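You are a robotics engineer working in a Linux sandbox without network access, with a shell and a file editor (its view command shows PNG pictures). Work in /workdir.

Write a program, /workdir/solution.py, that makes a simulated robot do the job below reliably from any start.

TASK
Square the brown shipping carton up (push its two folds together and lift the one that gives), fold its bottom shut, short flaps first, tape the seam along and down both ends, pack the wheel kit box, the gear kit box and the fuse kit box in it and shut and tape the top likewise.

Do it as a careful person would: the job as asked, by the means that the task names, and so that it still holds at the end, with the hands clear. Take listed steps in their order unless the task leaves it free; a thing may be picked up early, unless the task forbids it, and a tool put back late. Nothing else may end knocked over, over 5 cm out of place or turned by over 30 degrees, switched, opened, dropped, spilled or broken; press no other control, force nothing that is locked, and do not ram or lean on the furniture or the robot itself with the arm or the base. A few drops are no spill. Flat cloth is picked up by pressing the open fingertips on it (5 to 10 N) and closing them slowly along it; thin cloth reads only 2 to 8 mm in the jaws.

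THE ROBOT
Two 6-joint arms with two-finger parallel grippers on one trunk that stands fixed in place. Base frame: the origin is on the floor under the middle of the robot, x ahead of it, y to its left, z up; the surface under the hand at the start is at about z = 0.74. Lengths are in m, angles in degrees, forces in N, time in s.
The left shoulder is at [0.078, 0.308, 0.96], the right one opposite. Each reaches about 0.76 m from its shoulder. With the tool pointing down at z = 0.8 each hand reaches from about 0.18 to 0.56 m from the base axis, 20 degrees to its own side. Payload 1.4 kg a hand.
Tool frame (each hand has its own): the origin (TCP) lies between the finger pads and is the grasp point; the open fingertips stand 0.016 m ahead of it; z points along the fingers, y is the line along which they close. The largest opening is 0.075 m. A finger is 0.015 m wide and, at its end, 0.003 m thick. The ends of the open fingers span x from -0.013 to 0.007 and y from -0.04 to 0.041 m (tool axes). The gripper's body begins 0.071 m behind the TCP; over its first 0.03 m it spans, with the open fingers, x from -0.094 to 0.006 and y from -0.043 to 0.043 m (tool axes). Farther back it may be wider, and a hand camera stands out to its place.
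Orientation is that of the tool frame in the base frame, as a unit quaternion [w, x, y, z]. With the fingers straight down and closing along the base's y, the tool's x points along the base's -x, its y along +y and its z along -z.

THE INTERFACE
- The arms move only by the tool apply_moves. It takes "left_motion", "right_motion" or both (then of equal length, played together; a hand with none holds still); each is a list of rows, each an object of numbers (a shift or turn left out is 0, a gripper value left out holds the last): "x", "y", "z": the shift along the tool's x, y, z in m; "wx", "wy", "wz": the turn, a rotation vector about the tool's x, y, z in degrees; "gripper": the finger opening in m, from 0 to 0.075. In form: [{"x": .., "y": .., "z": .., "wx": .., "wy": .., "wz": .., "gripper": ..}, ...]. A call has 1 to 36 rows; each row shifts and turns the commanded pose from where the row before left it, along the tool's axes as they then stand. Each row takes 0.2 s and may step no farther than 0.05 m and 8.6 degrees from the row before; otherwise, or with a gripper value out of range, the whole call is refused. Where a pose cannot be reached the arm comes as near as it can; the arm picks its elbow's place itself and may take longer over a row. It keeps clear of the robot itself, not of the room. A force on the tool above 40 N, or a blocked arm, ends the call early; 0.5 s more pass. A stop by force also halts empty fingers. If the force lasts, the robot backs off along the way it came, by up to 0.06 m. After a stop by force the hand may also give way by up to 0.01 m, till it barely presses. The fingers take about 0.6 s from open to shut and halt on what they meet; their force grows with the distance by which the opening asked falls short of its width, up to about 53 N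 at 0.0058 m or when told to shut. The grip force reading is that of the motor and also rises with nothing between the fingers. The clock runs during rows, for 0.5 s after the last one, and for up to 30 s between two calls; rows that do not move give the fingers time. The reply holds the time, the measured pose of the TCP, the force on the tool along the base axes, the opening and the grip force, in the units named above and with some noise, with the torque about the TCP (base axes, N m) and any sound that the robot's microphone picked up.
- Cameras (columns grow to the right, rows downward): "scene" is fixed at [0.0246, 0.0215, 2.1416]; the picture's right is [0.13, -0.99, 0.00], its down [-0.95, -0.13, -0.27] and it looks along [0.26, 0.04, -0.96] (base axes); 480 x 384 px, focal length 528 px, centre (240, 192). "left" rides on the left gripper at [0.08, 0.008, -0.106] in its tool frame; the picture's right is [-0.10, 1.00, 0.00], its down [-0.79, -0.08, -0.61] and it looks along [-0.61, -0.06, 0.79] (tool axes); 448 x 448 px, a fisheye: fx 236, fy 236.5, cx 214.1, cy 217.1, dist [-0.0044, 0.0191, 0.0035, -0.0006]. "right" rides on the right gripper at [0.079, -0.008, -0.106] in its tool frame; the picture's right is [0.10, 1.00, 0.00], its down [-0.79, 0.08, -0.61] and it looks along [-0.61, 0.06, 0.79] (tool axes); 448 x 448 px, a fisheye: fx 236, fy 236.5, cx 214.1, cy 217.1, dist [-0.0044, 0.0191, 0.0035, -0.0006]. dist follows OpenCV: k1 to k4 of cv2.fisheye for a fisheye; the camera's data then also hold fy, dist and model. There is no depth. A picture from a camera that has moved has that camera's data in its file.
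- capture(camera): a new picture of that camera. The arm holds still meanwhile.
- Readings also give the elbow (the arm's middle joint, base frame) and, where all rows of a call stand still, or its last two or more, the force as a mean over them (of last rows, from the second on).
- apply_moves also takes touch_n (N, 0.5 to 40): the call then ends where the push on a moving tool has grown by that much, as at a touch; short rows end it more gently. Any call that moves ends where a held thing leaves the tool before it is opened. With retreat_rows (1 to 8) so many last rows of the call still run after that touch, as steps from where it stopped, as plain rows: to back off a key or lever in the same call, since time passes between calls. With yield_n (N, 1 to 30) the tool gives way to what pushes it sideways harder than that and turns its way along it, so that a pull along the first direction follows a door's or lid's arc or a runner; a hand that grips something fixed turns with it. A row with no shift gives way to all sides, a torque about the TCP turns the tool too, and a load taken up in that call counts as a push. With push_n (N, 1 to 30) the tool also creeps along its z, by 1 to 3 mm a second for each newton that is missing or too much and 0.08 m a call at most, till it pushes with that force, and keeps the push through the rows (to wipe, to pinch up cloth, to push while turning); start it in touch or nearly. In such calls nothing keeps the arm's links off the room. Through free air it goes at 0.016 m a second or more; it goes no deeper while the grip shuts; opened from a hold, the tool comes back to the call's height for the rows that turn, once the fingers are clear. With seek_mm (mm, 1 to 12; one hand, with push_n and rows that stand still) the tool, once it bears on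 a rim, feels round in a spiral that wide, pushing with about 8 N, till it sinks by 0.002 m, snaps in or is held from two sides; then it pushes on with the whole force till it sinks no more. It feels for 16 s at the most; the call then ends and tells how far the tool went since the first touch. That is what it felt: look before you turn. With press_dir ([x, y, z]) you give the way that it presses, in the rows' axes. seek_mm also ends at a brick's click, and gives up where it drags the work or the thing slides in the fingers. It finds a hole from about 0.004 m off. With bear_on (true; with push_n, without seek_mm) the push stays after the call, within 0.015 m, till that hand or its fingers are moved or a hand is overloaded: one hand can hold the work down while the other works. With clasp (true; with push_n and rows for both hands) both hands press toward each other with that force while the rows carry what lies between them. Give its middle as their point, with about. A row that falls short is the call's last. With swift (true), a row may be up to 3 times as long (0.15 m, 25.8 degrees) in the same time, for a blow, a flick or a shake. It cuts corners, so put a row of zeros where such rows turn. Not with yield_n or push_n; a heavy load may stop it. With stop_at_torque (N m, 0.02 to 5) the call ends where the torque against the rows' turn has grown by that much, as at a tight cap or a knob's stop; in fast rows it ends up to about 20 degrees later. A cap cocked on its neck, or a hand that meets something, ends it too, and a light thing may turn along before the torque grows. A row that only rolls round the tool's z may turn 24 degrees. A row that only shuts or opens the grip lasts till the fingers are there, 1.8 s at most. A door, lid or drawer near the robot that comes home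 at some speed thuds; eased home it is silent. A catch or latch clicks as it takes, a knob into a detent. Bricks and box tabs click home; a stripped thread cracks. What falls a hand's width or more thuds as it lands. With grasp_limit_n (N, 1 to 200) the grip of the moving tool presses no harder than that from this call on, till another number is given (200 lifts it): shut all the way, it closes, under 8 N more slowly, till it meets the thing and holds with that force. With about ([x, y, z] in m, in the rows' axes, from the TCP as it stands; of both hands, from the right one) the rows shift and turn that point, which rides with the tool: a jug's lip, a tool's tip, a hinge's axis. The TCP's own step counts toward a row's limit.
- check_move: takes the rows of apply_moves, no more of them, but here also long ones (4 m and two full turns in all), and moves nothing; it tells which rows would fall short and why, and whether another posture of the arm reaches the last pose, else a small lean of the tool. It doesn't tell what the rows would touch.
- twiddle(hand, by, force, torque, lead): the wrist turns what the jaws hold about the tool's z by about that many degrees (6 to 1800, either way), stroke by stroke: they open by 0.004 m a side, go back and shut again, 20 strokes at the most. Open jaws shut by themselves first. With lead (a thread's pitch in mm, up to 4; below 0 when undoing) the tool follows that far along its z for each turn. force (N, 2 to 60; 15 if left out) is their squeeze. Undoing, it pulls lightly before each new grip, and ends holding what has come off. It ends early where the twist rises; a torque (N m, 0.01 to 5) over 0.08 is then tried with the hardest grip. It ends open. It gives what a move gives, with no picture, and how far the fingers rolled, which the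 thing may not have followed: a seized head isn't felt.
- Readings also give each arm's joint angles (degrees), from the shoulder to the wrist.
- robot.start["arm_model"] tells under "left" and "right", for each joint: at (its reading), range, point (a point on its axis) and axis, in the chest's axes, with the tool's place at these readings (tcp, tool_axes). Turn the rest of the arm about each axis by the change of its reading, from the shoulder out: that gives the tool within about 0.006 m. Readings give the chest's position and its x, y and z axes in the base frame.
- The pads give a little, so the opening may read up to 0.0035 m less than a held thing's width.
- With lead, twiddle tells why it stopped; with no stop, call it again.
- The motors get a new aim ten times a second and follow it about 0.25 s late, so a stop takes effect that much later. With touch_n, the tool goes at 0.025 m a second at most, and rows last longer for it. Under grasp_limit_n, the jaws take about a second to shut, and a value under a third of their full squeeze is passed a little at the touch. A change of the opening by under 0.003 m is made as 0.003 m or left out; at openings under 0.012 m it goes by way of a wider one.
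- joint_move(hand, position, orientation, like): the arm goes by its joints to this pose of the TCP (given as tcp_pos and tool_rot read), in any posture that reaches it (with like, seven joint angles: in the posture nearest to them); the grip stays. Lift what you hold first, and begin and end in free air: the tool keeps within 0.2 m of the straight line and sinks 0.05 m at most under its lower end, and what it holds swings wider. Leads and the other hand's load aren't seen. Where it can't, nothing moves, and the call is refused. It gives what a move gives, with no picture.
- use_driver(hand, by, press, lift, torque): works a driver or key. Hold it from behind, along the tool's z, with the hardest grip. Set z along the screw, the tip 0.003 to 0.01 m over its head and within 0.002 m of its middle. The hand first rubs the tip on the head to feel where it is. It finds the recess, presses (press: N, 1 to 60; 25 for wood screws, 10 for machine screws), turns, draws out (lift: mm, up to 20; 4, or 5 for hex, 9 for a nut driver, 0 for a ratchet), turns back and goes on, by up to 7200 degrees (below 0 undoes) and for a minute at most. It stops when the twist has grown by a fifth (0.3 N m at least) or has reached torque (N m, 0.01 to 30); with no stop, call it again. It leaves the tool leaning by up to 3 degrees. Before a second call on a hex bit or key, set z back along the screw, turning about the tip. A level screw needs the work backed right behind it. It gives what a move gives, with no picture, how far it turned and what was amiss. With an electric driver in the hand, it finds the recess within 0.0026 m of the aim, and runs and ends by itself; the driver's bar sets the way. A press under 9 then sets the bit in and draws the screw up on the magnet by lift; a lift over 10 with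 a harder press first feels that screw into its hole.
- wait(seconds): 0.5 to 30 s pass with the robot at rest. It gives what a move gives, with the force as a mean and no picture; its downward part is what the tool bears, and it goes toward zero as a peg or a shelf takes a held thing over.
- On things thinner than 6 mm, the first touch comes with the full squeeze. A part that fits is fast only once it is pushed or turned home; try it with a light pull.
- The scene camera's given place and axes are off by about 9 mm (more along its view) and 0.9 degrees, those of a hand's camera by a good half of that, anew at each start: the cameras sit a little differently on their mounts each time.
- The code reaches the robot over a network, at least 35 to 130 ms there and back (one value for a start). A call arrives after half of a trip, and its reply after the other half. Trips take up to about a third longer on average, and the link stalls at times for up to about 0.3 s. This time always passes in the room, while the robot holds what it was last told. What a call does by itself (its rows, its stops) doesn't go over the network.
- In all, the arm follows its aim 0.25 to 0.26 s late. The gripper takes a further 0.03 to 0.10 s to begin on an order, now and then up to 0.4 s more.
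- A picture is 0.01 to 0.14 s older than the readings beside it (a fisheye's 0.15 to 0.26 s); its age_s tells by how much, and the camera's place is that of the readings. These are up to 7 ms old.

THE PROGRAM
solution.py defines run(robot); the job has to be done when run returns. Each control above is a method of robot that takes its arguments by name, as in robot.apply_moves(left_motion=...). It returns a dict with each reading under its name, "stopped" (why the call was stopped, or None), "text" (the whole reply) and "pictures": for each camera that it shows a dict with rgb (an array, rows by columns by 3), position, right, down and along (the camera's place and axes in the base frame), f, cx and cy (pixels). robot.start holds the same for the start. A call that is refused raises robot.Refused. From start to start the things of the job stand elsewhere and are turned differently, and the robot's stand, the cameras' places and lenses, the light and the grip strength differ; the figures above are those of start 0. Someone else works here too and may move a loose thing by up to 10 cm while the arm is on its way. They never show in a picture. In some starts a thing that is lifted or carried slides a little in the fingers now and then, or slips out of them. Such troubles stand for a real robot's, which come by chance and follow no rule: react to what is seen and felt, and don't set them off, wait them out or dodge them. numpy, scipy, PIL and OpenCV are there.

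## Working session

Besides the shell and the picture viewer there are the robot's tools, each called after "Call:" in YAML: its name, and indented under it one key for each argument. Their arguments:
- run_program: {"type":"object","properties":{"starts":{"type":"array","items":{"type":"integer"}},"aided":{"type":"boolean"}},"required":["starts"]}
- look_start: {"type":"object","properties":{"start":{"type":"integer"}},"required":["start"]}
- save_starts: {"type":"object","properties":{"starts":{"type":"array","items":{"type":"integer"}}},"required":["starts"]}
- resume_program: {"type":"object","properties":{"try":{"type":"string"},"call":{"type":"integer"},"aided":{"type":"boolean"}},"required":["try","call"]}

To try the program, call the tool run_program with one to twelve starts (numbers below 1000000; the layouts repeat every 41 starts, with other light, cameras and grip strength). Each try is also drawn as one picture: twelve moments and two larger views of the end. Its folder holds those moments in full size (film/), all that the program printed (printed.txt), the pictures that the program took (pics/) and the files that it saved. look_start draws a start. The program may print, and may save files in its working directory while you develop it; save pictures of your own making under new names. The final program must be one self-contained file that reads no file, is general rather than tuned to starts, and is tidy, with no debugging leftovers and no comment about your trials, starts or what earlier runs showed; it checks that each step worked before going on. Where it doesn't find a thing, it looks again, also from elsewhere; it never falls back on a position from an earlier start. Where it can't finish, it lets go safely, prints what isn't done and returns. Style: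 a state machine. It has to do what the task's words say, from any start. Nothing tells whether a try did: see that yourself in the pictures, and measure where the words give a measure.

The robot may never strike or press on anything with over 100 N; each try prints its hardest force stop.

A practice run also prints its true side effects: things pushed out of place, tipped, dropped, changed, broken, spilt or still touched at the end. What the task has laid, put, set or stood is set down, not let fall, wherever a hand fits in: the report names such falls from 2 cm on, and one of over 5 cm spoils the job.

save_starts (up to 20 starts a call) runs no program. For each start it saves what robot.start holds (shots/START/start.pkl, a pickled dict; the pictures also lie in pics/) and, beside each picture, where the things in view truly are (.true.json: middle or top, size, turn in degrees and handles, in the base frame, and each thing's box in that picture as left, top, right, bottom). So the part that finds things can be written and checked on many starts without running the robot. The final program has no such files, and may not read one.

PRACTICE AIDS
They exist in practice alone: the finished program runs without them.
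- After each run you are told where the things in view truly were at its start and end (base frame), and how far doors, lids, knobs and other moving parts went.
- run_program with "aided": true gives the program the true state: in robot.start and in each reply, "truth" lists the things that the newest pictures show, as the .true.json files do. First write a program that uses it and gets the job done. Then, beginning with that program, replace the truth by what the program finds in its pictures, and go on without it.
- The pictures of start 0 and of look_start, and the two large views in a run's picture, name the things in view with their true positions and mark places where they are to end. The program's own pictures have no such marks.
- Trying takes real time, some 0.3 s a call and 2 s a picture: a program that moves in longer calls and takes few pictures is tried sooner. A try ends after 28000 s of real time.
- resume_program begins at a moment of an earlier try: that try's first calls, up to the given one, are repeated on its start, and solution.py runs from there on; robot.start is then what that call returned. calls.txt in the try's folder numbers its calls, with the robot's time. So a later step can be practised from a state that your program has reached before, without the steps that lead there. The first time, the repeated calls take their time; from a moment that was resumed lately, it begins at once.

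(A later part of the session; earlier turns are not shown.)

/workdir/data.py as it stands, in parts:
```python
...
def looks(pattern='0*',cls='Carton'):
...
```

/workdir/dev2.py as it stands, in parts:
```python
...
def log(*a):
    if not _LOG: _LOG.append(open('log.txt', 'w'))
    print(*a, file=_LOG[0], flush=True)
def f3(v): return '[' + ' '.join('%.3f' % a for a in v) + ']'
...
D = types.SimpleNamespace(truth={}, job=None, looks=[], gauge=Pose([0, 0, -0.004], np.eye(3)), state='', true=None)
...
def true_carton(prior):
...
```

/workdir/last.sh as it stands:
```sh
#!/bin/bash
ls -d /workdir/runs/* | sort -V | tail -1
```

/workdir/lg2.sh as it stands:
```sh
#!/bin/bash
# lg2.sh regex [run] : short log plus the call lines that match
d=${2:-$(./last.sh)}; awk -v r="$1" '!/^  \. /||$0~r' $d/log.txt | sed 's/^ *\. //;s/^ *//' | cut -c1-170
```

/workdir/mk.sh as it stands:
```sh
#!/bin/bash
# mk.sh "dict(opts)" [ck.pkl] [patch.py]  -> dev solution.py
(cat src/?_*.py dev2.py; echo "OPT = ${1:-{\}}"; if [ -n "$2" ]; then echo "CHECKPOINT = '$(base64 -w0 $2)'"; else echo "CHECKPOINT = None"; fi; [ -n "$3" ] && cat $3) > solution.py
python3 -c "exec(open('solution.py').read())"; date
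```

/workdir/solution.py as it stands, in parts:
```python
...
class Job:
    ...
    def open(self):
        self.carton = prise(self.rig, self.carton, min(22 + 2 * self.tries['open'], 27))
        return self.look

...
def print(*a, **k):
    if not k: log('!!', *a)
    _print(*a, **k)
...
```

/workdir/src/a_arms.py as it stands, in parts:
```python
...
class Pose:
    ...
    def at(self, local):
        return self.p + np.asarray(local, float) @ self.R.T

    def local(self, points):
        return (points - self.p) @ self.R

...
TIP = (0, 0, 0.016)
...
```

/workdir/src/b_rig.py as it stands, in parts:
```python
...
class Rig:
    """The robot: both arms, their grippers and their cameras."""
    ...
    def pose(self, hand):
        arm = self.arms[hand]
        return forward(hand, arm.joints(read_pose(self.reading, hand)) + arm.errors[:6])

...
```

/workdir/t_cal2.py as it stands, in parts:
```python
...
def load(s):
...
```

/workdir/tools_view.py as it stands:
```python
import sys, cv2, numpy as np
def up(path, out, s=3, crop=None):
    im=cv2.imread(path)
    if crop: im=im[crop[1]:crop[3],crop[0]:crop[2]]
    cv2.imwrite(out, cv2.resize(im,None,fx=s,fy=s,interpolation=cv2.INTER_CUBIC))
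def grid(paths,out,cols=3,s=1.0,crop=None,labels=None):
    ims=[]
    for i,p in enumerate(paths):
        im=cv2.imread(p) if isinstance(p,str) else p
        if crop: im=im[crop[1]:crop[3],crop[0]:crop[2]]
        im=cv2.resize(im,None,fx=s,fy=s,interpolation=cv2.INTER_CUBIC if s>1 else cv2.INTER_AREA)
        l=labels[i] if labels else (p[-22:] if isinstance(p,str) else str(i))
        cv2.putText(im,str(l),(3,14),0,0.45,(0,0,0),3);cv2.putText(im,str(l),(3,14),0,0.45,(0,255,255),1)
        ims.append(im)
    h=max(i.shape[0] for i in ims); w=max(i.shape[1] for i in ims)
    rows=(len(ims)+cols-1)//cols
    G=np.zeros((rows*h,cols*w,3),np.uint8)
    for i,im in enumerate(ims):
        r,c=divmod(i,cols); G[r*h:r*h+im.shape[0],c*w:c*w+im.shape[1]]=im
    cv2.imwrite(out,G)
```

Call:
resume_program:
  try: "064_start49"
  call: 59
  aided: true

```text
start 49: the program ran to its end; ended at 170 s after 26 calls; force stops 0; side effects: none; picture: runs/065_start49/film.png
truly, at the start (base frame, m): brown shipping carton middle [0.517, -0.105, 0.742], turned -82.0 degrees; wheel kit box middle [0.525, 0.235, 0.765], turned -90.0 degrees; brown shipping carton inside top [0.473, -0.111, 0.818], turned -82.0 degrees; gear kit box middle [0.617, 0.235, 0.768], turned -90.0 degrees; fuse kit box middle [0.437, 0.235, 0.762], turned -90.0 degrees; brown shipping carton left bottom flap middle [0.428, -0.082, 0.748], turned to 0.0 degrees (shut 90.0, open 0.0); oak board middle [0.45, 0.49, 0.865], turned -90.0 degrees; brown shipping carton front bottom flap middle [0.429, -0.117, 0.742], turned to 0.0 degrees (shut 90.0, open 0.0); brown shipping carton left wall middle [0.513, -0.07, 0.748], turned to 2.0 degrees (shut 90.0, open 0.0); brown shipping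 carton back bottom flap middle [0.449, -0.265, 0.751], turned to 0.0 degrees (shut 90.0, open 0.0); brown shipping carton back wall middle [0.537, -0.254, 0.751], turned to 178.0 degrees (shut 90.0, open 0.0); brown shipping carton left top flap middle [0.597, -0.059, 0.748], turned to 0.0 degrees (shut 90.0, open 0.0); brown shipping carton front top flap middle [0.605, -0.093, 0.742], turned to 0.0 degrees (shut 90.0, open 0.0); sanding block middle [0.61, 0.45, 0.865], turned -90.0 degrees; battery lead middle [0.544, 0.673, 0.854], turned -90.0 degrees; brown shipping carton back top flap middle [0.625, -0.242, 0.751], turned to 0.0 degrees (shut 90.0, open 0.0)
truly, at the end (base frame, m): brown shipping carton middle [0.329, -0.058, 0.866], turned -93.0 degrees; wheel kit box middle [0.525, 0.235, 0.765], turned -90.0 degrees; brown shipping carton inside top [0.405, -0.062, 0.911], turned -93.0 degrees; gear kit box middle [0.617, 0.235, 0.768], turned -90.0 degrees; fuse kit box middle [0.437, 0.235, 0.762], turned -90.0 degrees; brown shipping carton left bottom flap middle [0.411, 0.05, 0.951], turned to 0.0 degrees (shut 90.0, open 0.0); brown shipping carton right bottom flap middle [0.4, -0.174, 0.951], turned to -0.0 degrees (shut 90.0, open 0.0); brown shipping carton left wall middle [0.411, 0.05, 0.866], turned to 90.0 degrees (shut 90.0, open 0.0); brown shipping carton right wall middle [0.4, -0.174, 0.866], turned to 90.0 degrees (shut 90.0, open 0.0); brown shipping carton front bottom flap middle [0.329, -0.058, 0.955], turned to 0.1 degrees (shut 90.0, open 0.0); brown shipping carton back bottom flap middle [0.482, -0.066, 0.955], turned to 0.0 degrees (shut 90.0, open 0.0); brown shipping carton left top flap middle [0.411, 0.05, 0.782], turned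 to 0.1 degrees (shut 90.0, open 0.0); brown shipping carton back wall middle [0.482, -0.066, 0.866], turned to 90.0 degrees (shut 90.0, open 0.0); brown shipping carton right top flap middle [0.4, -0.174, 0.782], turned to -0.0 degrees (shut 90.0, open 0.0); brown shipping carton front top flap middle [0.329, -0.058, 0.778], turned to 0.0 degrees (shut 90.0, open 0.0); brown shipping carton back top flap middle [0.481, -0.066, 0.778], turned to 2.1 degrees (shut 90.0, open 0.0)
truly, parts that move: brown shipping carton left bottom flap turns from 90 (shut) to 0 (open) degrees: 0 at the start, 0 to 0 on the way, 0 at the end; brown shipping carton front bottom flap turns from 90 (shut) to 0 (open) degrees: 0 at the start, 0 to 0.1 on the way, 0.1 at the end; brown shipping carton left wall turns from 90 (shut) to 0 (open) degrees: 2 at the start, 2 to 135 on the way, 90 at the end; brown shipping carton back bottom flap turns from 90 (shut) to 0 (open) degrees: 0 at the start, 0 to 0 on the way, 0 at the end; brown shipping carton back wall turns from 90 (shut) to 0 (open) degrees: 178 at the start, 45 to 178 on the way, 90 at the end; brown shipping carton left top flap turns from 90 (shut) to 0 (open) degrees: 0 at the start, 0 to 0.1 on the way, 0.1 at the end; brown shipping carton front top flap turns from 90 (shut) to 0 (open) degrees: 0 at the start, 0 to 0.2 on the way, 0 at the end; brown shipping carton back top flap turns from 90 (shut) to 0 (open) degrees: 0 at the start, 0 to 2.3 on the way, 2.1 at the end
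```

```bash
cd /workdir; ./lg2.sh 'xxx' runs/065_start49 | head -30
```

```text
== tumble #59 t147
peek 18.0 [0.407 -0.050 0.815] yaw90 ang-0 sp90 L [0.115 0.003 0.029] R [-0.118 0.006 0.034]
peek 18.1 [0.406 -0.052 0.815] yaw90 ang0 sp89 L [0.118 0.006 0.029] R [-0.119 0.006 0.031]
peek 19.0 [0.409 -0.050 0.851] yaw91 ang18 sp88 L [0.116 0.002 0.029] R [-0.118 -0.000 0.029]
peek 19.1 [0.388 -0.049 0.878] yaw91 ang40 sp88 L [0.116 -0.000 0.028] R [-0.118 -0.003 0.031]
peek 19.2 [0.357 -0.049 0.887] yaw90 ang71 sp89 L [0.115 -0.002 0.030] R [-0.118 -0.006 0.034]
peek 19.3 [0.340 -0.048 0.887] yaw89 ang92 sp89 L [0.115 -0.002 0.032] R [-0.118 -0.005 0.037]
peek 22.0 [0.355 -0.048 0.870] yaw89 ang92 sp89 L [0.115 0.000 0.032] R [-0.118 -0.003 0.037]
peek 22.1 [0.378 -0.048 0.865] yaw89 ang91 sp89 L [0.114 -0.002 0.031] R [-0.118 -0.004 0.036]
peek 22.2 [0.388 -0.048 0.862] yaw89 ang90 sp90 L [0.114 -0.002 0.030] R [-0.118 -0.005 0.034]
peek 22.3 [0.388 -0.048 0.862] yaw89 ang90 sp90 L [0.117 -0.004 0.032] R [-0.121 -0.008 0.035]
peek 22.4 [0.388 -0.048 0.862] yaw89 ang90 sp90 L [0.138 -0.003 0.028] R [-0.144 -0.009 0.029]
peek 24.0 [0.388 -0.048 0.862] yaw89 ang90 sp90 L [0.161 -0.005 0.130] R [-0.169 -0.010 0.129]
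== end #85 t170
```

```bash
cd /workdir; head -12 runs/064_start49/log.txt | grep -v '^  \.' ; grep -v '^  \.' runs/064_start49/log.txt | head -14; python3 -c "
import pickle
for s in (49,74,142,62):
    import glob
    f=sorted(glob.glob('runs/064_start%d/ck_*.pkl'%s))[0]
    print(s,pickle.load(open(f,'rb'))['job'][2]['mat'])
"; grep -n "near, right =" runs/064_start49/solution.py
```

```text
== survey #0 t0
== survey #0 t0
  f car [0.527 -0.179 0.742] y98 t0 sp2 -- e[-14 17] 2 fit0.36
  f tap [0.606 -0.479 0.765] y11 e[-3 22] 2 fit0.49
  f whe [0.525 0.235 0.744] y-90 e[-27 19] 2 fit0.34
  f gea [0.617 0.235 0.744] y-90 e[-28 22] 2 fit0.33
  f fus [0.437 0.235 0.744] y-90 e[-27 17] 2 fit0.23
  gauge [-0.019 0.001 -0.004] 1.9
  r car [0.513 -0.161 0.742] y100 t0 sp2 -- e[-4 1] 0 fit0.42
== lay #27 t64
  r car [0.412 -0.146 0.743] y90 t0 sp2 -- e[-1 -2] 0 fit0.43
== lay #33 t79
  r car [0.403 -0.141 0.743] y91 t0 sp2 -- e[-2 -2] 0 fit0.43
== open #39 t90
  r car [0.408 -0.111 0.791] y90 t0 sp44 -- e[-1 -3] 1 s-0 f[0 0 0 0] fit0.42
49 [0.499 0.254 0.744]
74 [0.508  0.2445 0.744 ]
142 [0.5615 0.15   0.744 ]
62 [0.4785 0.274  0.744 ]
1341:        near, right = max(x - 0.1, 0.39), max(y - 0.44, self.gun.pose.p[1] + 0.26, -0.28)
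```

```bash
cd /workdir; for d in 064_start64 063_start43 059_start2 063_start69; do echo $d; grep -m1 gauge runs/$d/log.txt; ./lg2.sh 'tumble:(18|19|22)' runs/$d | awk '/== tumble/{p++} p==1' | head -8 | cut -c1-100; done
```

```text
064_start64
  gauge [-0.014 0.001 -0.004] 0.1
== tumble #68 t171
#71 tumble:18 l p[0.384 -0.071 0.814] e[2 1 3] er[0 0 0] F[-2 11 0] ff[0 5 0] g0
#71 tumble:18 r p[0.369 -0.304 0.810] e[-3 0 -2] er[0 1 0] F[0 -8 0] ff[0 -5 0] g0
#72 tumble:19 l p[0.335 -0.020 0.923] e[-2 -1 1] er[0 0 0] F[-8 7 -2] ff[0 6 0] g0
#72 tumble:19 r p[0.338 -0.248 0.923] e[0 3 1] er[0 0 0] F[-8 -4 -2] ff[0 -6 0] g0
#73 tumble:22 l p[0.384 0.006 0.891] e[-3 0 -1] er[0 1 0] F[7 -3 1] ff[0 0 0] g0
#73 tumble:22 r p[0.385 -0.277 0.891] e[-2 -1 0] er[0 1 0] F[6 -3 0] ff[0 0 0] g0
r car [0.324 -0.142 0.862] y102 t1 sp85 -- e[-1 -3] -1 s3 f[2 -4 4 6] fit0.32
063_start43
  gauge [0.003 0.004 -0.004] -1.8
== tumble #71 t170
#74 tumble:18 l p[0.391 -0.115 0.813] e[0 2 2] er[0 0 1] F[-1 10 -4] ff[0 5 0] g0
#74 tumble:18 r p[0.389 -0.351 0.808] e[-2 -2 -4] er[0 1 0] F[0 -6 1] ff[0 -5 0] g0
#75 tumble:19 l p[0.375 -0.034 0.922] e[-3 -1 0] er[1 0 0] F[-10 7 -2] ff[0 6 0] g0
#75 tumble:19 r p[0.379 -0.263 0.921] e[1 2 0] er[0 0 0] F[-7 -3 -2] ff[0 -6 0] g0
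#76 tumble:22 l p[0.426 -0.007 0.892] e[-2 1 1] er[0 1 0] F[6 -3 0] ff[0 0 0] g0
#76 tumble:22 r p[0.426 -0.291 0.888] e[-2 0 -3] er[0 1 0] F[8 -2 0] ff[0 0 0] g0
r car [0.383 -0.152 0.862] y100 t1 sp84 -- e[0 -2] -0 s2 f[2 -2 3 3] fit0.35
059_start2
  gauge [0.005 0.001 -0.004] -1.7
== tumble #75 t178
#79 tumble:18 l p[0.391 -0.034 0.920] e[-4 0 -2] er[1 0 0] F[-10 8 -4] ff[0 6 0] g0
#79 tumble:18 r p[0.397 -0.262 0.922] e[2 4 1] er[0 -1 0] F[-7 -4 -2] ff[0 -6 0] g0
#81 tumble:22 l p[0.401 0.016 0.995] e[6 0 5] er[-1 -1 1] F[5 0 3] ff[0 0 0] g0
#81 tumble:22 r p[0.394 -0.316 0.988] e[-1 0 -3] er[0 0 0] F[-1 1 -3] ff[0 0 0] g0
r car [0.260 -0.166 0.840] y88 t1+32 sp85 -- e[158 -9] 2 s6 f[0 -8 4 2] fit0.03
r car [0.260 -0.166 0.840] y88 t1+32 sp85 -- e[158 -9] 2 s6 f[0 -8 4 2] fit0.03
r car [0.260 -0.166 0.840] y88 t1+32 sp85 -- e[138 -54] 2 s5 f[0 0 0 0] fit0.03
063_start69
  gauge [-0.004 0.006 -0.004] 0.1
== tumble #77 t185
#80 tumble:18 l p[0.391 -0.078 0.814] e[3 1 3] er[0 0 0] F[-1 9 -2] ff[0 5 0] g0
#80 tumble:18 r p[0.377 -0.313 0.811] e[0 -2 -1] er[0 0 0] F[0 -9 0] ff[0 -5 0] g0
#81 tumble:19 l p[0.337 -0.012 0.923] e[0 1 1] er[1 0 0] F[-9 6 -2] ff[0 6 0] g0
#81 tumble:19 r p[0.339 -0.243 0.922] e[2 2 0] er[0 0 0] F[-6 -4 -1] ff[0 -6 0] g0
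#82 tumble:22 l p[0.385 0.012 0.891] e[-2 0 -1] er[0 1 0] F[6 -2 2] ff[0 0 0] g0
#82 tumble:22 r p[0.385 -0.271 0.891] e[-2 -1 -1] er[0 1 0] F[7 -1 1] ff[0 0 0] g0
r car [0.374 -0.125 0.862] y93 t1 sp85 -- e[0 -3] -0 s2 f[1 0 -2 4] fit0.33
```

```bash
cd /workdir; cat dry2.py | head -120
```

```text
"""kinematic dry run of the job over layouts: reach and clearance per skill"""
import sys, pickle, glob, inspect, starts
for _f in sorted(glob.glob('src/?_*.py')): exec(compile(open(_f).read(),_f,'exec'))
exec(open('geo3.py').read().replace('0.043,z,0.004','0.040,z,0.003'))
SK=('drag','slide','prise','square','tumble','shift','crease','overfold','hold_shut','move_gun','take_gun','tape','hand_over','stow','look','find','survey','pack','inspect')
class Stub:
    def __init__(s,n): s.start=pickle.load(open('shots/%d/start.pkl'%n,'rb'))
def where():
    f=sys._getframe(2)
    while f:
        if f.f_code.co_name in SK:
            name='%s:%d'%(f.f_code.co_name,f.f_lineno)
            if f.f_code.co_name=='look': return name+'<'+where.last
            where.last=f.f_code.co_name; return name
        f=f.f_back
def gun_pts(P):
    L=[(x,-0.017,0,0.016) for x in (-0.14,-0.11,-0.08,-0.05)]+[(0.036+0.04*cos(a),0.009+0.04*sin(a),z,0.015) for a in range(0,360,45) for z in (-0.012,0.012)]+[(0.14,-0.0505,z,0.012) for z in (-0.015,0.015)]+[(0.12,-0.025,z,0.01) for z in (-0.018,0.018)]
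    L=np.array(L); return np.c_[P.at(L[:,:3]),L[:,3]]
def panel_d(P,panels):
    out=[]
    for q in panels:
        a,b=q[1]-q[0],q[3]-q[0]; R=np.column_stack([unit(a),unit(b),unit(np.cross(a,b))])
        out.append(boxd(P,q.mean(0),np.array([np.linalg.norm(a)/2,np.linalg.norm(b)/2,0.0015]),R).min())
    return min(out)
def note(kind,v,extra=''):
    k=(note.at,kind)
    if k not in OUT or v<OUT[k][0]: OUT[k]=(v,extra+'/t%d'%JOB.carton.turns)
def orders(self,goals):
    out=[self.order]; note.at=where()
    for g in goals:
        q,m=inverse(self.hand,g); lim=np.minimum(q-JOINT_RANGE[:,0],JOINT_RANGE[:,1]-q)
        note('reach '+self.hand[0],m,'J%d'%(lim.argmin()+1) if lim.min()<=m+1e-9 else 'len'); out.append(Order(g,q,np.zeros(6),g))
    return out
def send(self,orders,options):
    note.at=where(); S=self.secs=getattr(self,'secs',0)+0.6+0.2*len(next(iter(orders.values())))
    free=sys._getframe(1).f_locals['arc'] or note.at.startswith(('stow','hand_over'))
    C=JOB.carton.pose.at(JOB.carton.panels())+0.004*Z
    for row in zip(*orders.values()):
        for h,o in zip(orders,row): self.arms[h].order=o
        P={h:arm_pts(h,inverse(h,a.order.goal)[0],a.opening if a.opening else HELD.get(h,0))+[0,0,0.004,0] for h,a in self.arms.items()}
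        G=None
        if HELD.get('gun') is not None: G=gun_pts(self.goal('right')@HELD['gun'].inverse())+[0,0,0.004,0]
        for h in orders:
            obs=dict(OBS); 
            if JOB.packed==3 or note.at.startswith(('hand_over','pack')): obs.pop('kits')
            d,k=clear(np.delete(P[h],[0,11],0),obs); note('room '+h[0],1000*d,k)
            if free: note('free '+h[0],1000*panel_d(P[h],C))
            if note.at.startswith('overfold'): note('carton long '+h[0],1000*panel_d(P[h],C[[1,3,5,7,9,11]]))
            if note.at.startswith('crease'):
                L=sys._getframe(2).f_locals; e,w=JOB.carton.upper(L['side']); skip=[w,4+4*e+w] if h==L['hand'] else [(w+2)%4]
                note('carton flaps %s%s'%(h[0],L['side'][:2].astype(int)),*min((1000*panel_d(P[h],C[k:k+1]),'p%d'%k) for k in range(12) if k not in skip))
            if G is None: note('gun '+h[0],1000*apart(P[h],gun_pts(JOB.gun.pose)+[0,0,0.004,0])) if 'gun' not in note.at and not note.at.startswith('tape') else 0
        if G is not None:
            obs=dict(OBS); obs.pop('table')
            if JOB.packed==3: obs.pop('kits')
            d,k=clear(np.vstack([G,G[:3]]),obs); note('gunroom',1000*d,k); note('gunleft',1000*apart(G,P['left']))
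            if free: note('guncarton',1000*panel_d(G,C))
        if note.at.startswith(('shift','tumble','look')): note('cartonroom',*(lambda d,k:(1000*d,k))(*clear(np.c_[C.reshape(-1,3),np.zeros(48)],{k:v for k,v in OBS.items() if k!='table' and (k!='kits' or JOB.packed<3)})))
        note('arms',1000*apart(P['left'],P['right']))
def grip(self,hand,opening,limit=200):
    self.arms[hand].opening=opening; f=sys._getframe(1)
    if f.f_code.co_name=='take' and not opening:
        HELD[hand]=f.f_locals['thing'].width
        if isinstance(f.f_locals['thing'],Gun): HELD['gun']=f.f_locals['grasp']
    elif opening: HELD.pop('gun',None); HELD.pop(hand,None)
    return HELD.get(hand,opening)
Arm.orders=orders; Rig.send=send; Rig.grip=grip; Rig.wait=lambda s,t:setattr(s,'secs',s.secs+t); Rig.view=lambda s,h:None
Thing.refined=Carton.refined=Thing.checked=lambda s,*a,**k:s.but(fit=1)
Rig.pose=lambda s,h:s.goal(h); Rig.width=lambda s,h:HELD.get(h,0); Carton.tape_contrast=lambda s,v:np.ones(4); _tape=tape
class Heard(collections.Counter):
    def __getitem__(s,k): return k=='rip' or sys._getframe(1).f_code.co_name=='inspect'
def tape(rig,c): rig.heard=Heard(); _tape(rig,c)
def survey(self):
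    for pair in zip(*SURVEY.values()): self.rig.move({hand: forward(hand, np.array(q, float)) for hand, q in zip(HANDS, pair)}, **TRAVEL)
    self.mat=np.r_[W,0]; return self.look
Job.survey=survey
LIM={'free':22,'cartonroom':10,'reach':2,'room':8,'carton':4,'gun':8,'gunroom':10,'gunleft':30,'guncarton':10,'arms':15}
def one(n):
    global OUT,JOB,OBS,HELD,W
    T=starts.things(n); W=T['wheel kit box']['centre'][:2]; OBS=room(W); OUT={}; HELD={}; JOB=Job(Stub(n))
    c=T['brown shipping carton back wall']; u=rot(Z,-90)@c['axis']; rnd=np.random.default_rng(n)
    JOB.carton=JOB.carton.moved((np.array(c['centre'])+0.075*u)*[1,1,0],azimuth(u)-90)
    g=T.get('red tape gun',dict(centre=[W[0]+rnd.uniform(0,0.08),W[1]-rnd.uniform(0.69,0.74),0],yaw=rnd.uniform(-5,25))); JOB.gun=JOB.gun.moved(np.array(g['centre'])*[1,1,0],g['yaw'])
    JOB.kits=[k.moved(np.array(T[k.name]['centre'])*[1,1,0],-90) for k in JOB.kits]
    state=JOB.survey; k=0
    try:
        while state and k<300: state=state(); k+=1
        if k==300: OUT[('loop','reach')]=(-99,'')
    except (Trouble,StopIteration) as e: OUT[(repr(e),'reach')]=(-99,'')
    return n,W,JOB.rig.secs,{k:v for k,v in OUT.items() if v[0]<LIM[k[1].split()[0]]}
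if __name__=='__main__':
    N=list(range(40)) if sys.argv[1]=='all' else [int(a) for a in sys.argv[1].split(',')]
    ALL=collections.defaultdict(list); secs=[]
    for n,W,t,bad in multiprocessing.Pool(2).imap(one,N):
        secs.append(t)
        for k,v in bad.items(): ALL[k].append((v[0],n,v[1]))
    print('secs',min(secs),max(secs))
    for k,L in ALL.items():
        if len(sys.argv)>2 and not re.match(sys.argv[2],k[0]): continue
        L.sort(); print('%-24s %-9s n=%d '%(*k,len(L)),' '.join('s%d:%.0f%s'%(n,v,e) for v,n,e in L[:4]))
```

```bash
cd /workdir; cat > exp/p_split.py <<'E'
_move0 = Rig.move
def _pk(g, tag):
    D.job.rig.robot.capture(camera='scene'); t = true_carton(D.true or D.job.carton); D.true = t or D.true
    log('   peek', tag, f3(t.pose.p), 'yaw%.0f ang%.0f sp%.0f' % (t.yaw, math.degrees(math.atan2(t.pose.R[2, 2], -t.pose.R[2, 1])), t.spread), 'L', f3(t.pose.local(g.pose('left').at(TIP))), 'R', f3(t.pose.local(g.pose('right').at(TIP))))
def _move(g, *keys, **k):
    f = sys._getframe(1); line = f.f_lineno - f.f_code.co_firstlineno
    if f.f_code.co_name == 'tumble' and line >= 18:
        for i, part in enumerate([keys] if line != 22 else [keys[:3], keys[3:]]):
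            _move0(g, *part, **k); _pk(g, '%d.%d' % (line, i))
    else: _move0(g, *keys, **k)
Rig.move = _move
E
./mk.sh "dict(stop='job.tries[\"tumble\"]>0 and state==\"look\"')" runs/064_start64/ck_68.pkl exp/p_split.py
```

```text
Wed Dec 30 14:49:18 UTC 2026
```

Call:
resume_program:
  try: "064_start64"
  call: 68
  aided: true

```text
start 64: the program ran to its end; ended at 189 s after 12 calls; force stops 0; side effects: none; picture: runs/066_start64/film.png
truly, at the start (base frame, m): brown shipping carton middle [0.435, -0.259, 0.742], turned -73.0 degrees; wheel kit box middle [0.475, 0.085, 0.765], turned -90.0 degrees; brown shipping carton inside top [0.392, -0.272, 0.818], turned -73.0 degrees; gear kit box middle [0.567, 0.085, 0.768], turned -90.0 degrees; fuse kit box middle [0.387, 0.085, 0.762], turned -90.0 degrees; oak board middle [0.4, 0.34, 0.865], turned -90.0 degrees; brown shipping carton left bottom flap middle [0.343, -0.25, 0.748], turned to 0.0 degrees (shut 90.0, open 0.0); brown shipping carton front bottom flap middle [0.35, -0.285, 0.742], turned to 0.0 degrees (shut 90.0, open 0.0); battery lead middle [0.494, 0.523, 0.854], turned -90.0 degrees; brown shipping carton left wall middle [0.425, -0.225, 0.748], turned to 2.0 degrees (shut 90.0, open 0.0); battery lead middle [0.53, 0.523, 0.854], turned -90.0 degrees; sanding block middle [0.56, 0.3, 0.865], turned -90.0 degrees; brown shipping carton back bottom flap middle [0.393, -0.428, 0.751], turned to 0.0 degrees (shut 90.0, open 0.0); brown shipping carton left top flap middle [0.506, -0.201, 0.748], turned to 0.0 degrees (shut 90.0, open 0.0); brown shipping carton back wall middle [0.478, -0.403, 0.751], turned to 178.0 degrees (shut 90.0, open 0.0); brown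 shipping carton front top flap middle [0.52, -0.233, 0.742], turned to 0.0 degrees (shut 90.0, open 0.0)
truly, at the end (base frame, m): brown shipping carton middle [0.312, -0.131, 0.866], turned -87.0 degrees; wheel kit box middle [0.475, 0.085, 0.765], turned -90.0 degrees; brown shipping carton inside top [0.389, -0.127, 0.911], turned -87.0 degrees; gear kit box middle [0.567, 0.085, 0.768], turned -90.0 degrees; fuse kit box middle [0.387, 0.085, 0.762], turned -90.0 degrees; brown shipping carton left bottom flap middle [0.384, -0.023, 0.951], turned to 0.0 degrees (shut 90.0, open 0.0); brown shipping carton right bottom flap middle [0.394, -0.246, 0.951], turned to -0.0 degrees (shut 90.0, open 0.0); brown shipping carton right wall middle [0.395, -0.246, 0.866], turned to 84.5 degrees (shut 90.0, open 0.0); brown shipping carton left wall middle [0.384, -0.023, 0.866], turned to 84.5 degrees (shut 90.0, open 0.0); brown shipping carton front bottom flap middle [0.312, -0.131, 0.955], turned to 0.0 degrees (shut 90.0, open 0.0); brown shipping carton back bottom flap middle [0.466, -0.138, 0.955], turned to 0.0 degrees (shut 90.0, open 0.0); brown shipping carton right top flap middle [0.394, -0.246, 0.782], turned to -0.0 degrees (shut 90.0, open 0.0); brown shipping carton back wall middle [0.466, -0.138, 0.866], turned to 95.5 degrees (shut 90.0, open 0.0); brown shipping carton left top flap middle [0.384, -0.023, 0.782], turned to -0.0 degrees (shut 90.0, open 0.0); order board middle [0.475, 0.085, 0.744], turned -90.0 degrees; brown shipping carton back top flap middle [0.466, -0.138, 0.778], turned to 0.3 degrees (shut 90.0, open 0.0)
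truly, parts that move: brown shipping carton left bottom flap turns from 90 (shut) to 0 (open) degrees: 0 at the start, 0 to 0 on the way, 0 at the end; brown shipping carton front bottom flap turns from 90 (shut) to 0 (open) degrees: 0 at the start, 0 to 0 on the way, 0 at the end; brown shipping carton left wall turns from 90 (shut) to 0 (open) degrees: 2 at the start, 2 to 135 on the way, 84.5 at the end; brown shipping carton back bottom flap turns from 90 (shut) to 0 (open) degrees: 0 at the start, 0 to 0 on the way, 0 at the end; brown shipping carton left top flap turns from 90 (shut) to 0 (open) degrees: 0 at the start, 0 to 0 on the way, -0 at the end; brown shipping carton back wall turns from 90 (shut) to 0 (open) degrees: 178 at the start, 45 to 178 on the way, 95.5 at the end; brown shipping carton front top flap turns from 90 (shut) to 0 (open) degrees: 0 at the start, 0 to 0.5 on the way, 0.5 at the end; brown shipping carton back top flap turns from 90 (shut) to 0 (open) degrees: 0 at the start, 0 to 0.3 on the way, 0.3 at the end
```

```bash
cd /workdir; ./lg2.sh 'xxx' | head -30
```

```text
== tumble #68 t171
peek 18.0 [0.404 -0.190 0.815] yaw87 ang0 sp89 L [0.117 0.001 0.026] R [-0.116 0.004 0.029]
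peek 19.0 [0.324 -0.133 0.893] yaw93 ang95 sp85 L [0.112 -0.014 0.030] R [-0.116 -0.005 0.031]
peek 22.0 [0.375 -0.133 0.862] yaw93 ang90 sp84 L [0.112 -0.013 0.029] R [-0.116 -0.004 0.029]
peek 22.1 [0.375 -0.133 0.862] yaw93 ang90 sp84 L [0.139 -0.017 0.028] R [-0.144 -0.003 0.029]
peek 24.0 [0.375 -0.133 0.862] yaw93 ang90 sp84 L [0.162 -0.020 0.129] R [-0.170 -0.004 0.128]
== end #80 t189
```

```bash
cd /workdir; for d in runs/063_start{43,47,69} runs/064_start{74,80}; do echo $d $(grep 'r car' $d/log.txt | grep ' t3 ' | sed 's/ e\[.*//' | grep -o '\]\[.*' | uniq | tr '\n' ' '); done; python3 - <<'E'
import pickle, cv2, numpy as np
from tools_view import grid
ims=[];lab=[]
for d in ('064_start80','064_start74','063_start69'):
    L=pickle.load(open('runs/%s/looks.pkl'%d,'rb'))
    c=[l for l in L if l['prior']['cls']=='Carton' and l['seen']['tapes']==1 and l['seen']['flaps'][1].max()<30 and abs(l['seen']['pose'][0][2]-0.788)<0.01]
    for l in c[-2:]:
        v=l['views'][0]; ims.append(cv2.imdecode(np.frombuffer(v['png'],np.uint8),1)[:,:,::-1].copy()); lab.append(d+' %d'%l['n'])
grid([np.clip(255*(i/255.)**0.6,0,255).astype(np.uint8) for i in ims],'v/a.png',3,1.7,crop=(110,20,330,240),labels=lab)
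E
```

```text
runs/063_start43 ][2 -1 51 0] ][52 -1 51 0] ][88 -1 84 0] ][88 -1 83 0] ][88 52 88 0] ][88 44 87 26] ][88 44 87 52] ][90 90 90 90]
runs/063_start47 ][1 -1 52 0] ][57 -1 52 0] ][88 -1 83 0] ][88 52 88 0] ][88 51 88 52] ][90 90 90 90]
runs/063_start69 ][1 -1 51 0] ][53 -1 51 0] ][88 -1 84 0] ][88 -1 83 0] ][88 51 88 0] ][88 51 88 52] ][90 90 90 90]
runs/064_start74 ][1 -1 51 1] ][58 -1 51 1] ][88 -1 84 1] ][88 -1 83 1] ][88 52 87 1] ][88 51 87 52] ][90 90 90 90]
runs/064_start80 ][1 -2 46 1] ][52 -1 46 0] ][83 -1 83 0] ][79 -1 83 0]
```

View /workdir/v/a.png

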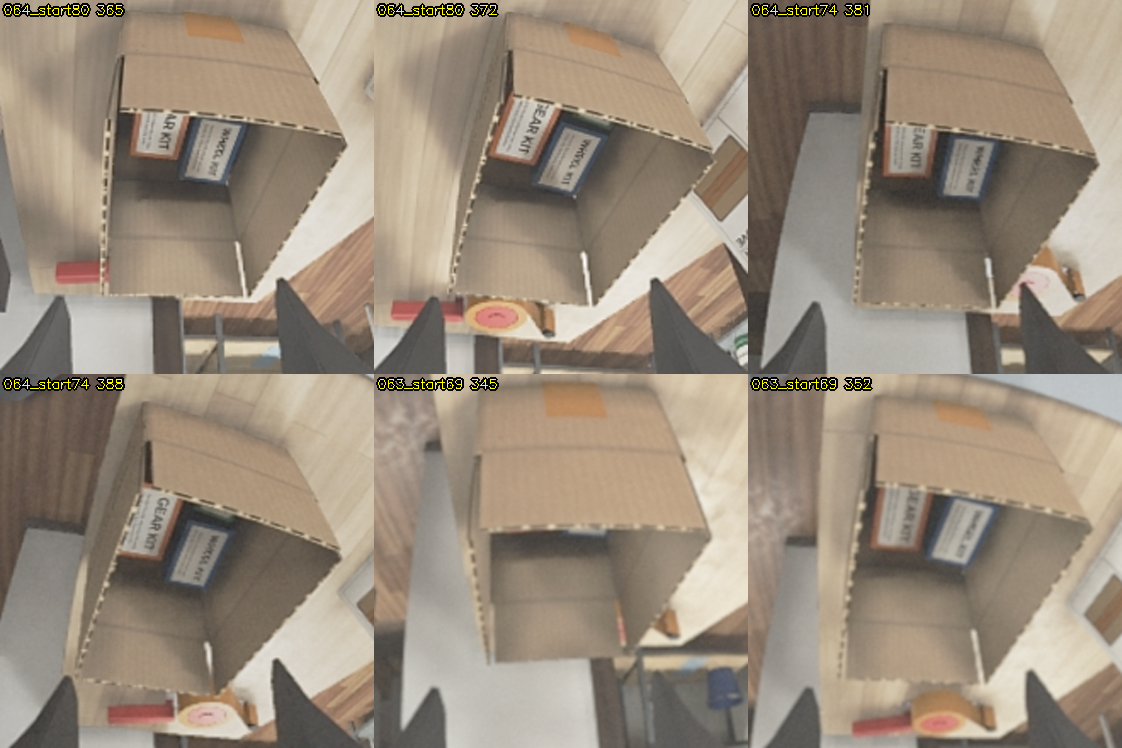

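```bash
cd /workdir; for s in 53 64; do ./lg2.sh 'prise:(1[5-9]|2[0-2])' runs/064_start$s | awk '/== open/{p=1} /== square/{p=0} p' | sed 's/ e\[[^]]*\] [-0-9]* \(s.*\)\?fit.*//;s/the arm was blocked.*/blocked/;s/ g0$//' | grep -v '!!\|prise:2[12]\|prise:15'| cut -c1-100; done; cat t_lag.py | head -30
```

```text
== open #33 t77
#36 prise:17 l p[0.373 0.074 0.735] e[-8 -2 -1] er[1 1 -1] F[-1 13 6] ff[-1 16 6]
#36 prise:17 r p[0.400 -0.308 0.776] e[1 -10 3] er[-4 0 0] F[-1 -17 -2] ff[1 -19 -2]
#37 prise:18 l p[0.377 0.077 0.738] e[-5 1 2] er[-1 1 0] F[0 2 11] ff[0 0 6]
#37 prise:18 r p[0.411 -0.276 0.856] e[15 -36 10] er[-7 -3 -2] F[0 -12 -2] ff[0 -3 -2]
r car [0.395 -0.109 0.743] y92 t0 sp2 --
== open #42 t102
>> #44 stopped in row 36 (right hand): blocked
== recover #44 t114
r car [0.394 -0.103 0.743] y92 t0 sp2 --
== lay #51 t125
r car [0.394 -0.120 0.743] y90 t0 sp2 --
== open #57 t136
>> #60 stopped in row 18 (right hand): blocked
== recover #60 t149
r car [0.395 -0.109 0.743] y90 t0 sp2 --
== open #67 t160
#71 prise:17 l p[0.387 0.094 0.734] e[-6 4 -2] er[1 2 0] F[1 21 8] ff[0 19 6]
#71 prise:17 r p[0.395 -0.285 0.780] e[2 0 7] er[-2 0 0] F[-2 -18 1] ff[0 -22 -2]
#72 prise:18 l p[0.389 0.090 0.737] e[-5 1 1] er[-1 2 0] F[-1 2 11] ff[0 0 6]
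#72 prise:18 r p[0.400 -0.229 0.853] e[7 -3 6] er[-1 -2 0] F[0 -5 -2] ff[0 -3 -2]
r car [0.396 -0.077 0.792] y90 t0 sp44 --
== open #39 t90
>> #41 stopped in row 34 (right hand): blocked
== recover #41 t103
r car [0.402 -0.295 0.743] y89 t0 sp2 --
== open #48 t113
#51 prise:17 l p[0.397 -0.091 0.732] e[-8 4 -4] er[2 1 0] F[-3 20 8] ff[0 18 6]
#51 prise:17 r p[0.397 -0.468 0.775] e[1 1 2] er[-2 0 0] F[-1 -16 0] ff[-1 -21 -2]
#52 prise:18 l p[0.400 -0.095 0.736] e[-5 0 0] er[-1 1 0] F[-1 0 10] ff[0 0 6]
#52 prise:18 r p[0.405 -0.424 0.852] e[8 -13 6] er[-3 -1 0] F[-1 -4 -2] ff[0 -3 -2]
r car [0.404 -0.263 0.789] y88 t0 sp41 --
import pickle,glob
for f in sorted(glob.glob('src/?_*.py')): exec(open(f).read())
def lag(key):
    for h,g in key.items():
        q,m=inverse(h,g); b=bending(h,q,g.wrench); s=forward(h,q-b[0]-b[1]+(FRICTION+PLAY)*np.sign(-b[0]))
        r=forward(h,q-b[1]); print('  ',h,'%.0f mm %.1f deg'%(1000*np.linalg.norm(s.p-r.p),np.linalg.norm(rotvec(s.R@r.R.T))),np.round(b[0],1))
for x,y in ((0.458,-0.144),(0.433,-0.15),(0.475,-0.145)):
  site=Pose([x,y,0.862],rot(Z,39))
  print(x,y)
  for F in (16,13): lag(straddle(site,0.004,F))
  lag(on_flap(site @ Pose(0.04 * Y, np.eye(3)), 'left', X, 90,0.012, 35, -0.002, 16))
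  for a in ((-0.123,0.005,100,-6),(-0.08,0.065,90,-1,8),(0,0.065,55,0,8),(0.08,0.065,28,0,8),(0.123,-0.008,34,6)): lag(rolling(site,*a))
print('prise')
foot=Pose([0.4,-0.12,TABLE],np.eye(3))
for F in (20,26):
  lag(foot.key(left=block(35,F-3),right=touch(ridge(0),down(0,15,-3),force=(0,-F,3))))
```

```bash
cd /workdir; grep -E '#(34|35|43|44|58|59|60|68|69|70) ' runs/064_start53/log.txt | cut -c1-110; grep -E '#(40|41|49|50) ' runs/064_start64/log.txt | cut -c1-110; for d in runs/063* runs/064*; do echo $d $(grep 'prise:15 r\|prise:14 r' $d/log.txt | tail -1 | cut -c1-110); done
```

```text
  . #34 prise:13 l p[0.376 0.079 0.783] e[-6 3 -3] er[1 1 0] F[0 -2 2] ff[0 0 0] g0
  . #34 prise:13 r p[0.395 -0.326 0.786] e[-5 -1 0] er[0 1 0] F[1 1 2] ff[0 0 0] g0
  . #35 prise:14 l p[0.375 0.076 0.734] e[-7 0 -2] er[1 1 0] F[-4 24 4] ff[-1 21 6] g0
  . #35 prise:14 r p[0.397 -0.318 0.740] e[-2 -14 4] er[-4 0 0] F[1 -27 10] ff[1 -24 3] g0
  . #43 prise:13 l p[0.377 0.096 0.782] e[-8 7 -4] er[2 2 -1] F[0 0 3] ff[0 0 0] g0
  . #43 prise:13 r p[0.395 -0.312 0.784] e[-5 0 -2] er[0 1 1] F[1 1 2] ff[0 0 0] g0
   >> #44 stopped in row 36 (right hand): the arm was blocked (hand on something outside); the commanded pose 
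  . #44 prise:14 l p[0.379 0.079 0.739] e[-6 -10 3] er[-1 1 -1] F[1 2 0] ff[-1 23 6] g0
  . #44 prise:14 r p[0.398 -0.294 0.739] e[-2 -4 3] er[-1 0 0] F[1 -2 2] ff[1 -26 3] g0
== recover #44 t114
  . #58 prise:13 l p[0.384 0.089 0.781] e[-8 8 -5] er[2 1 -1] F[0 -1 2] ff[0 0 0] g0
  . #58 prise:13 r p[0.390 -0.319 0.784] e[-5 2 -2] er[0 1 1] F[1 0 2] ff[0 0 0] g0
  . #59 prise:14 l p[0.388 0.085 0.737] e[-5 4 1] er[0 1 0] F[-3 7 9] ff[0 2 6] g0
  . #59 prise:14 r p[0.393 -0.311 0.739] e[-2 -11 3] er[-3 0 -1] F[-5 -14 11] ff[0 -11 3] g0
   >> #60 stopped in row 18 (right hand): the arm was blocked (hand on something outside); the commanded pose 
  . #60 prise:14 l p[0.387 0.073 0.737] e[-6 -7 1] er[0 1 -1] F[1 3 1] ff[0 24 6] g0
  . #60 prise:14 r p[0.394 -0.298 0.739] e[-1 1 3] er[-1 0 0] F[0 -4 2] ff[0 -27 3] g0
== recover #60 t149
  . #68 prise:13 l p[0.388 0.094 0.784] e[-6 4 -2] er[1 1 0] F[1 0 3] ff[0 0 0] g0
  . #68 prise:13 r p[0.391 -0.312 0.786] e[-2 0 0] er[0 1 0] F[0 1 2] ff[0 0 0] g0
  . #69 prise:14 l p[0.389 0.093 0.737] e[-5 3 1] er[0 1 0] F[-3 7 11] ff[0 2 6] g0
  . #69 prise:14 r p[0.392 -0.291 0.739] e[-1 0 3] er[-1 0 0] F[-3 -11 6] ff[0 -11 3] g0
  . #70 prise:14 l p[0.387 0.099 0.732] e[-7 9 -4] er[2 2 0] F[-5 31 4] ff[0 24 6] g0
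  . #70 prise:14 r p[0.390 -0.296 0.740] e[-2 -6 4] er[-3 1 0] F[-3 -30 4] ff[0 -27 3] g0
  . #40 prise:13 l p[0.397 -0.110 0.775] e[-5 6 -11] er[2 1 0] F[5 -5 -3] ff[0 0 0] g0
  . #40 prise:13 r p[0.398 -0.516 0.783] e[-4 1 -3] er[0 1 0] F[-6 4 1] ff[0 0 0] g0
   >> #41 stopped in row 34 (right hand): the arm was blocked (hand on something outside); the commanded pose 
  . #41 prise:14 l p[0.393 -0.118 0.737] e[-10 -2 1] er[1 1 0] F[0 3 1] ff[0 21 6] g0
  . #41 prise:14 r p[0.401 -0.483 0.734] e[0 13 -2] er[2 0 0] F[0 -4 2] ff[0 -24 3] g0
== recover #41 t103
  . #49 prise:13 l p[0.402 -0.090 0.784] e[-3 6 -2] er[1 0 -1] F[1 -1 3] ff[0 0 0] g0
  . #49 prise:13 r p[0.390 -0.495 0.786] e[-5 3 0] er[1 1 0] F[-6 3 0] ff[0 0 0] g0
  . #50 prise:14 l p[0.399 -0.086 0.730] e[-6 10 -6] er[3 1 1] F[-3 29 2] ff[1 23 6] g0
  . #50 prise:14 r p[0.398 -0.479 0.736] e[3 -4 0] er[-2 0 0] F[2 -30 10] ff[-1 -26 3] g0
runs/063_start101 . #41 prise:14 r p[0.449 -0.441 0.737] e[3 -4 1] er[-2 0 0] F[2 -27 9] ff[0 -24 3] g0
runs/063_start43 . #53 prise:14 r p[0.427 -0.519 0.738] e[4 -9 2] er[-3 -1 -1] F[4 -29 10] ff[0 -24 3] g0
runs/063_start47 . #35 prise:14 r p[0.386 -0.350 0.738] e[-2 -7 2] er[-3 0 0] F[1 -27 12] ff[0 -24 3] g0
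runs/063_start69 . #59 prise:14 r p[0.399 -0.483 0.735] e[2 -1 -1] er[-2 0 0] F[1 -28 9] ff[-1 -24 3] g0
runs/064_start142 . #41 prise:14 r p[0.451 -0.436 0.737] e[2 -7 1] er[-3 -1 0] F[-1 -27 10] ff[0 -24 3] g0
runs/064_start49 . #41 prise:14 r p[0.403 -0.332 0.739] e[-2 -9 3] er[-3 0 0] F[-2 -27 10] ff[0 -24 3] g0
runs/064_start53 . #70 prise:14 r p[0.390 -0.296 0.740] e[-2 -6 4] er[-3 1 0] F[-3 -30 4] ff[0 -27 3] g0
runs/064_start62 . #41 prise:14 r p[0.406 -0.310 0.738] e[-1 -5 2] er[-3 0 0] F[1 -26 7] ff[1 -24 3] g0
runs/064_start64 . #50 prise:14 r p[0.398 -0.479 0.736] e[3 -4 0] er[-2 0 0] F[2 -30 10] ff[-1 -26 3] g0
runs/064_start74 . #41 prise:14 r p[0.403 -0.339 0.740] e[2 -4 4] er[-3 0 0] F[1 -26 10] ff[0 -24 3] g0
runs/064_start78 . #41 prise:14 r p[0.400 -0.392 0.735] e[1 -2 -1] er[-2 0 0] F[2 -25 8] ff[0 -24 3] g0
runs/064_start80 . #35 prise:14 r p[0.386 -0.303 0.732] e[-10 -3 -4] er[-2 1 0] F[-4 -26 4] ff[0 -24 3] g0
```

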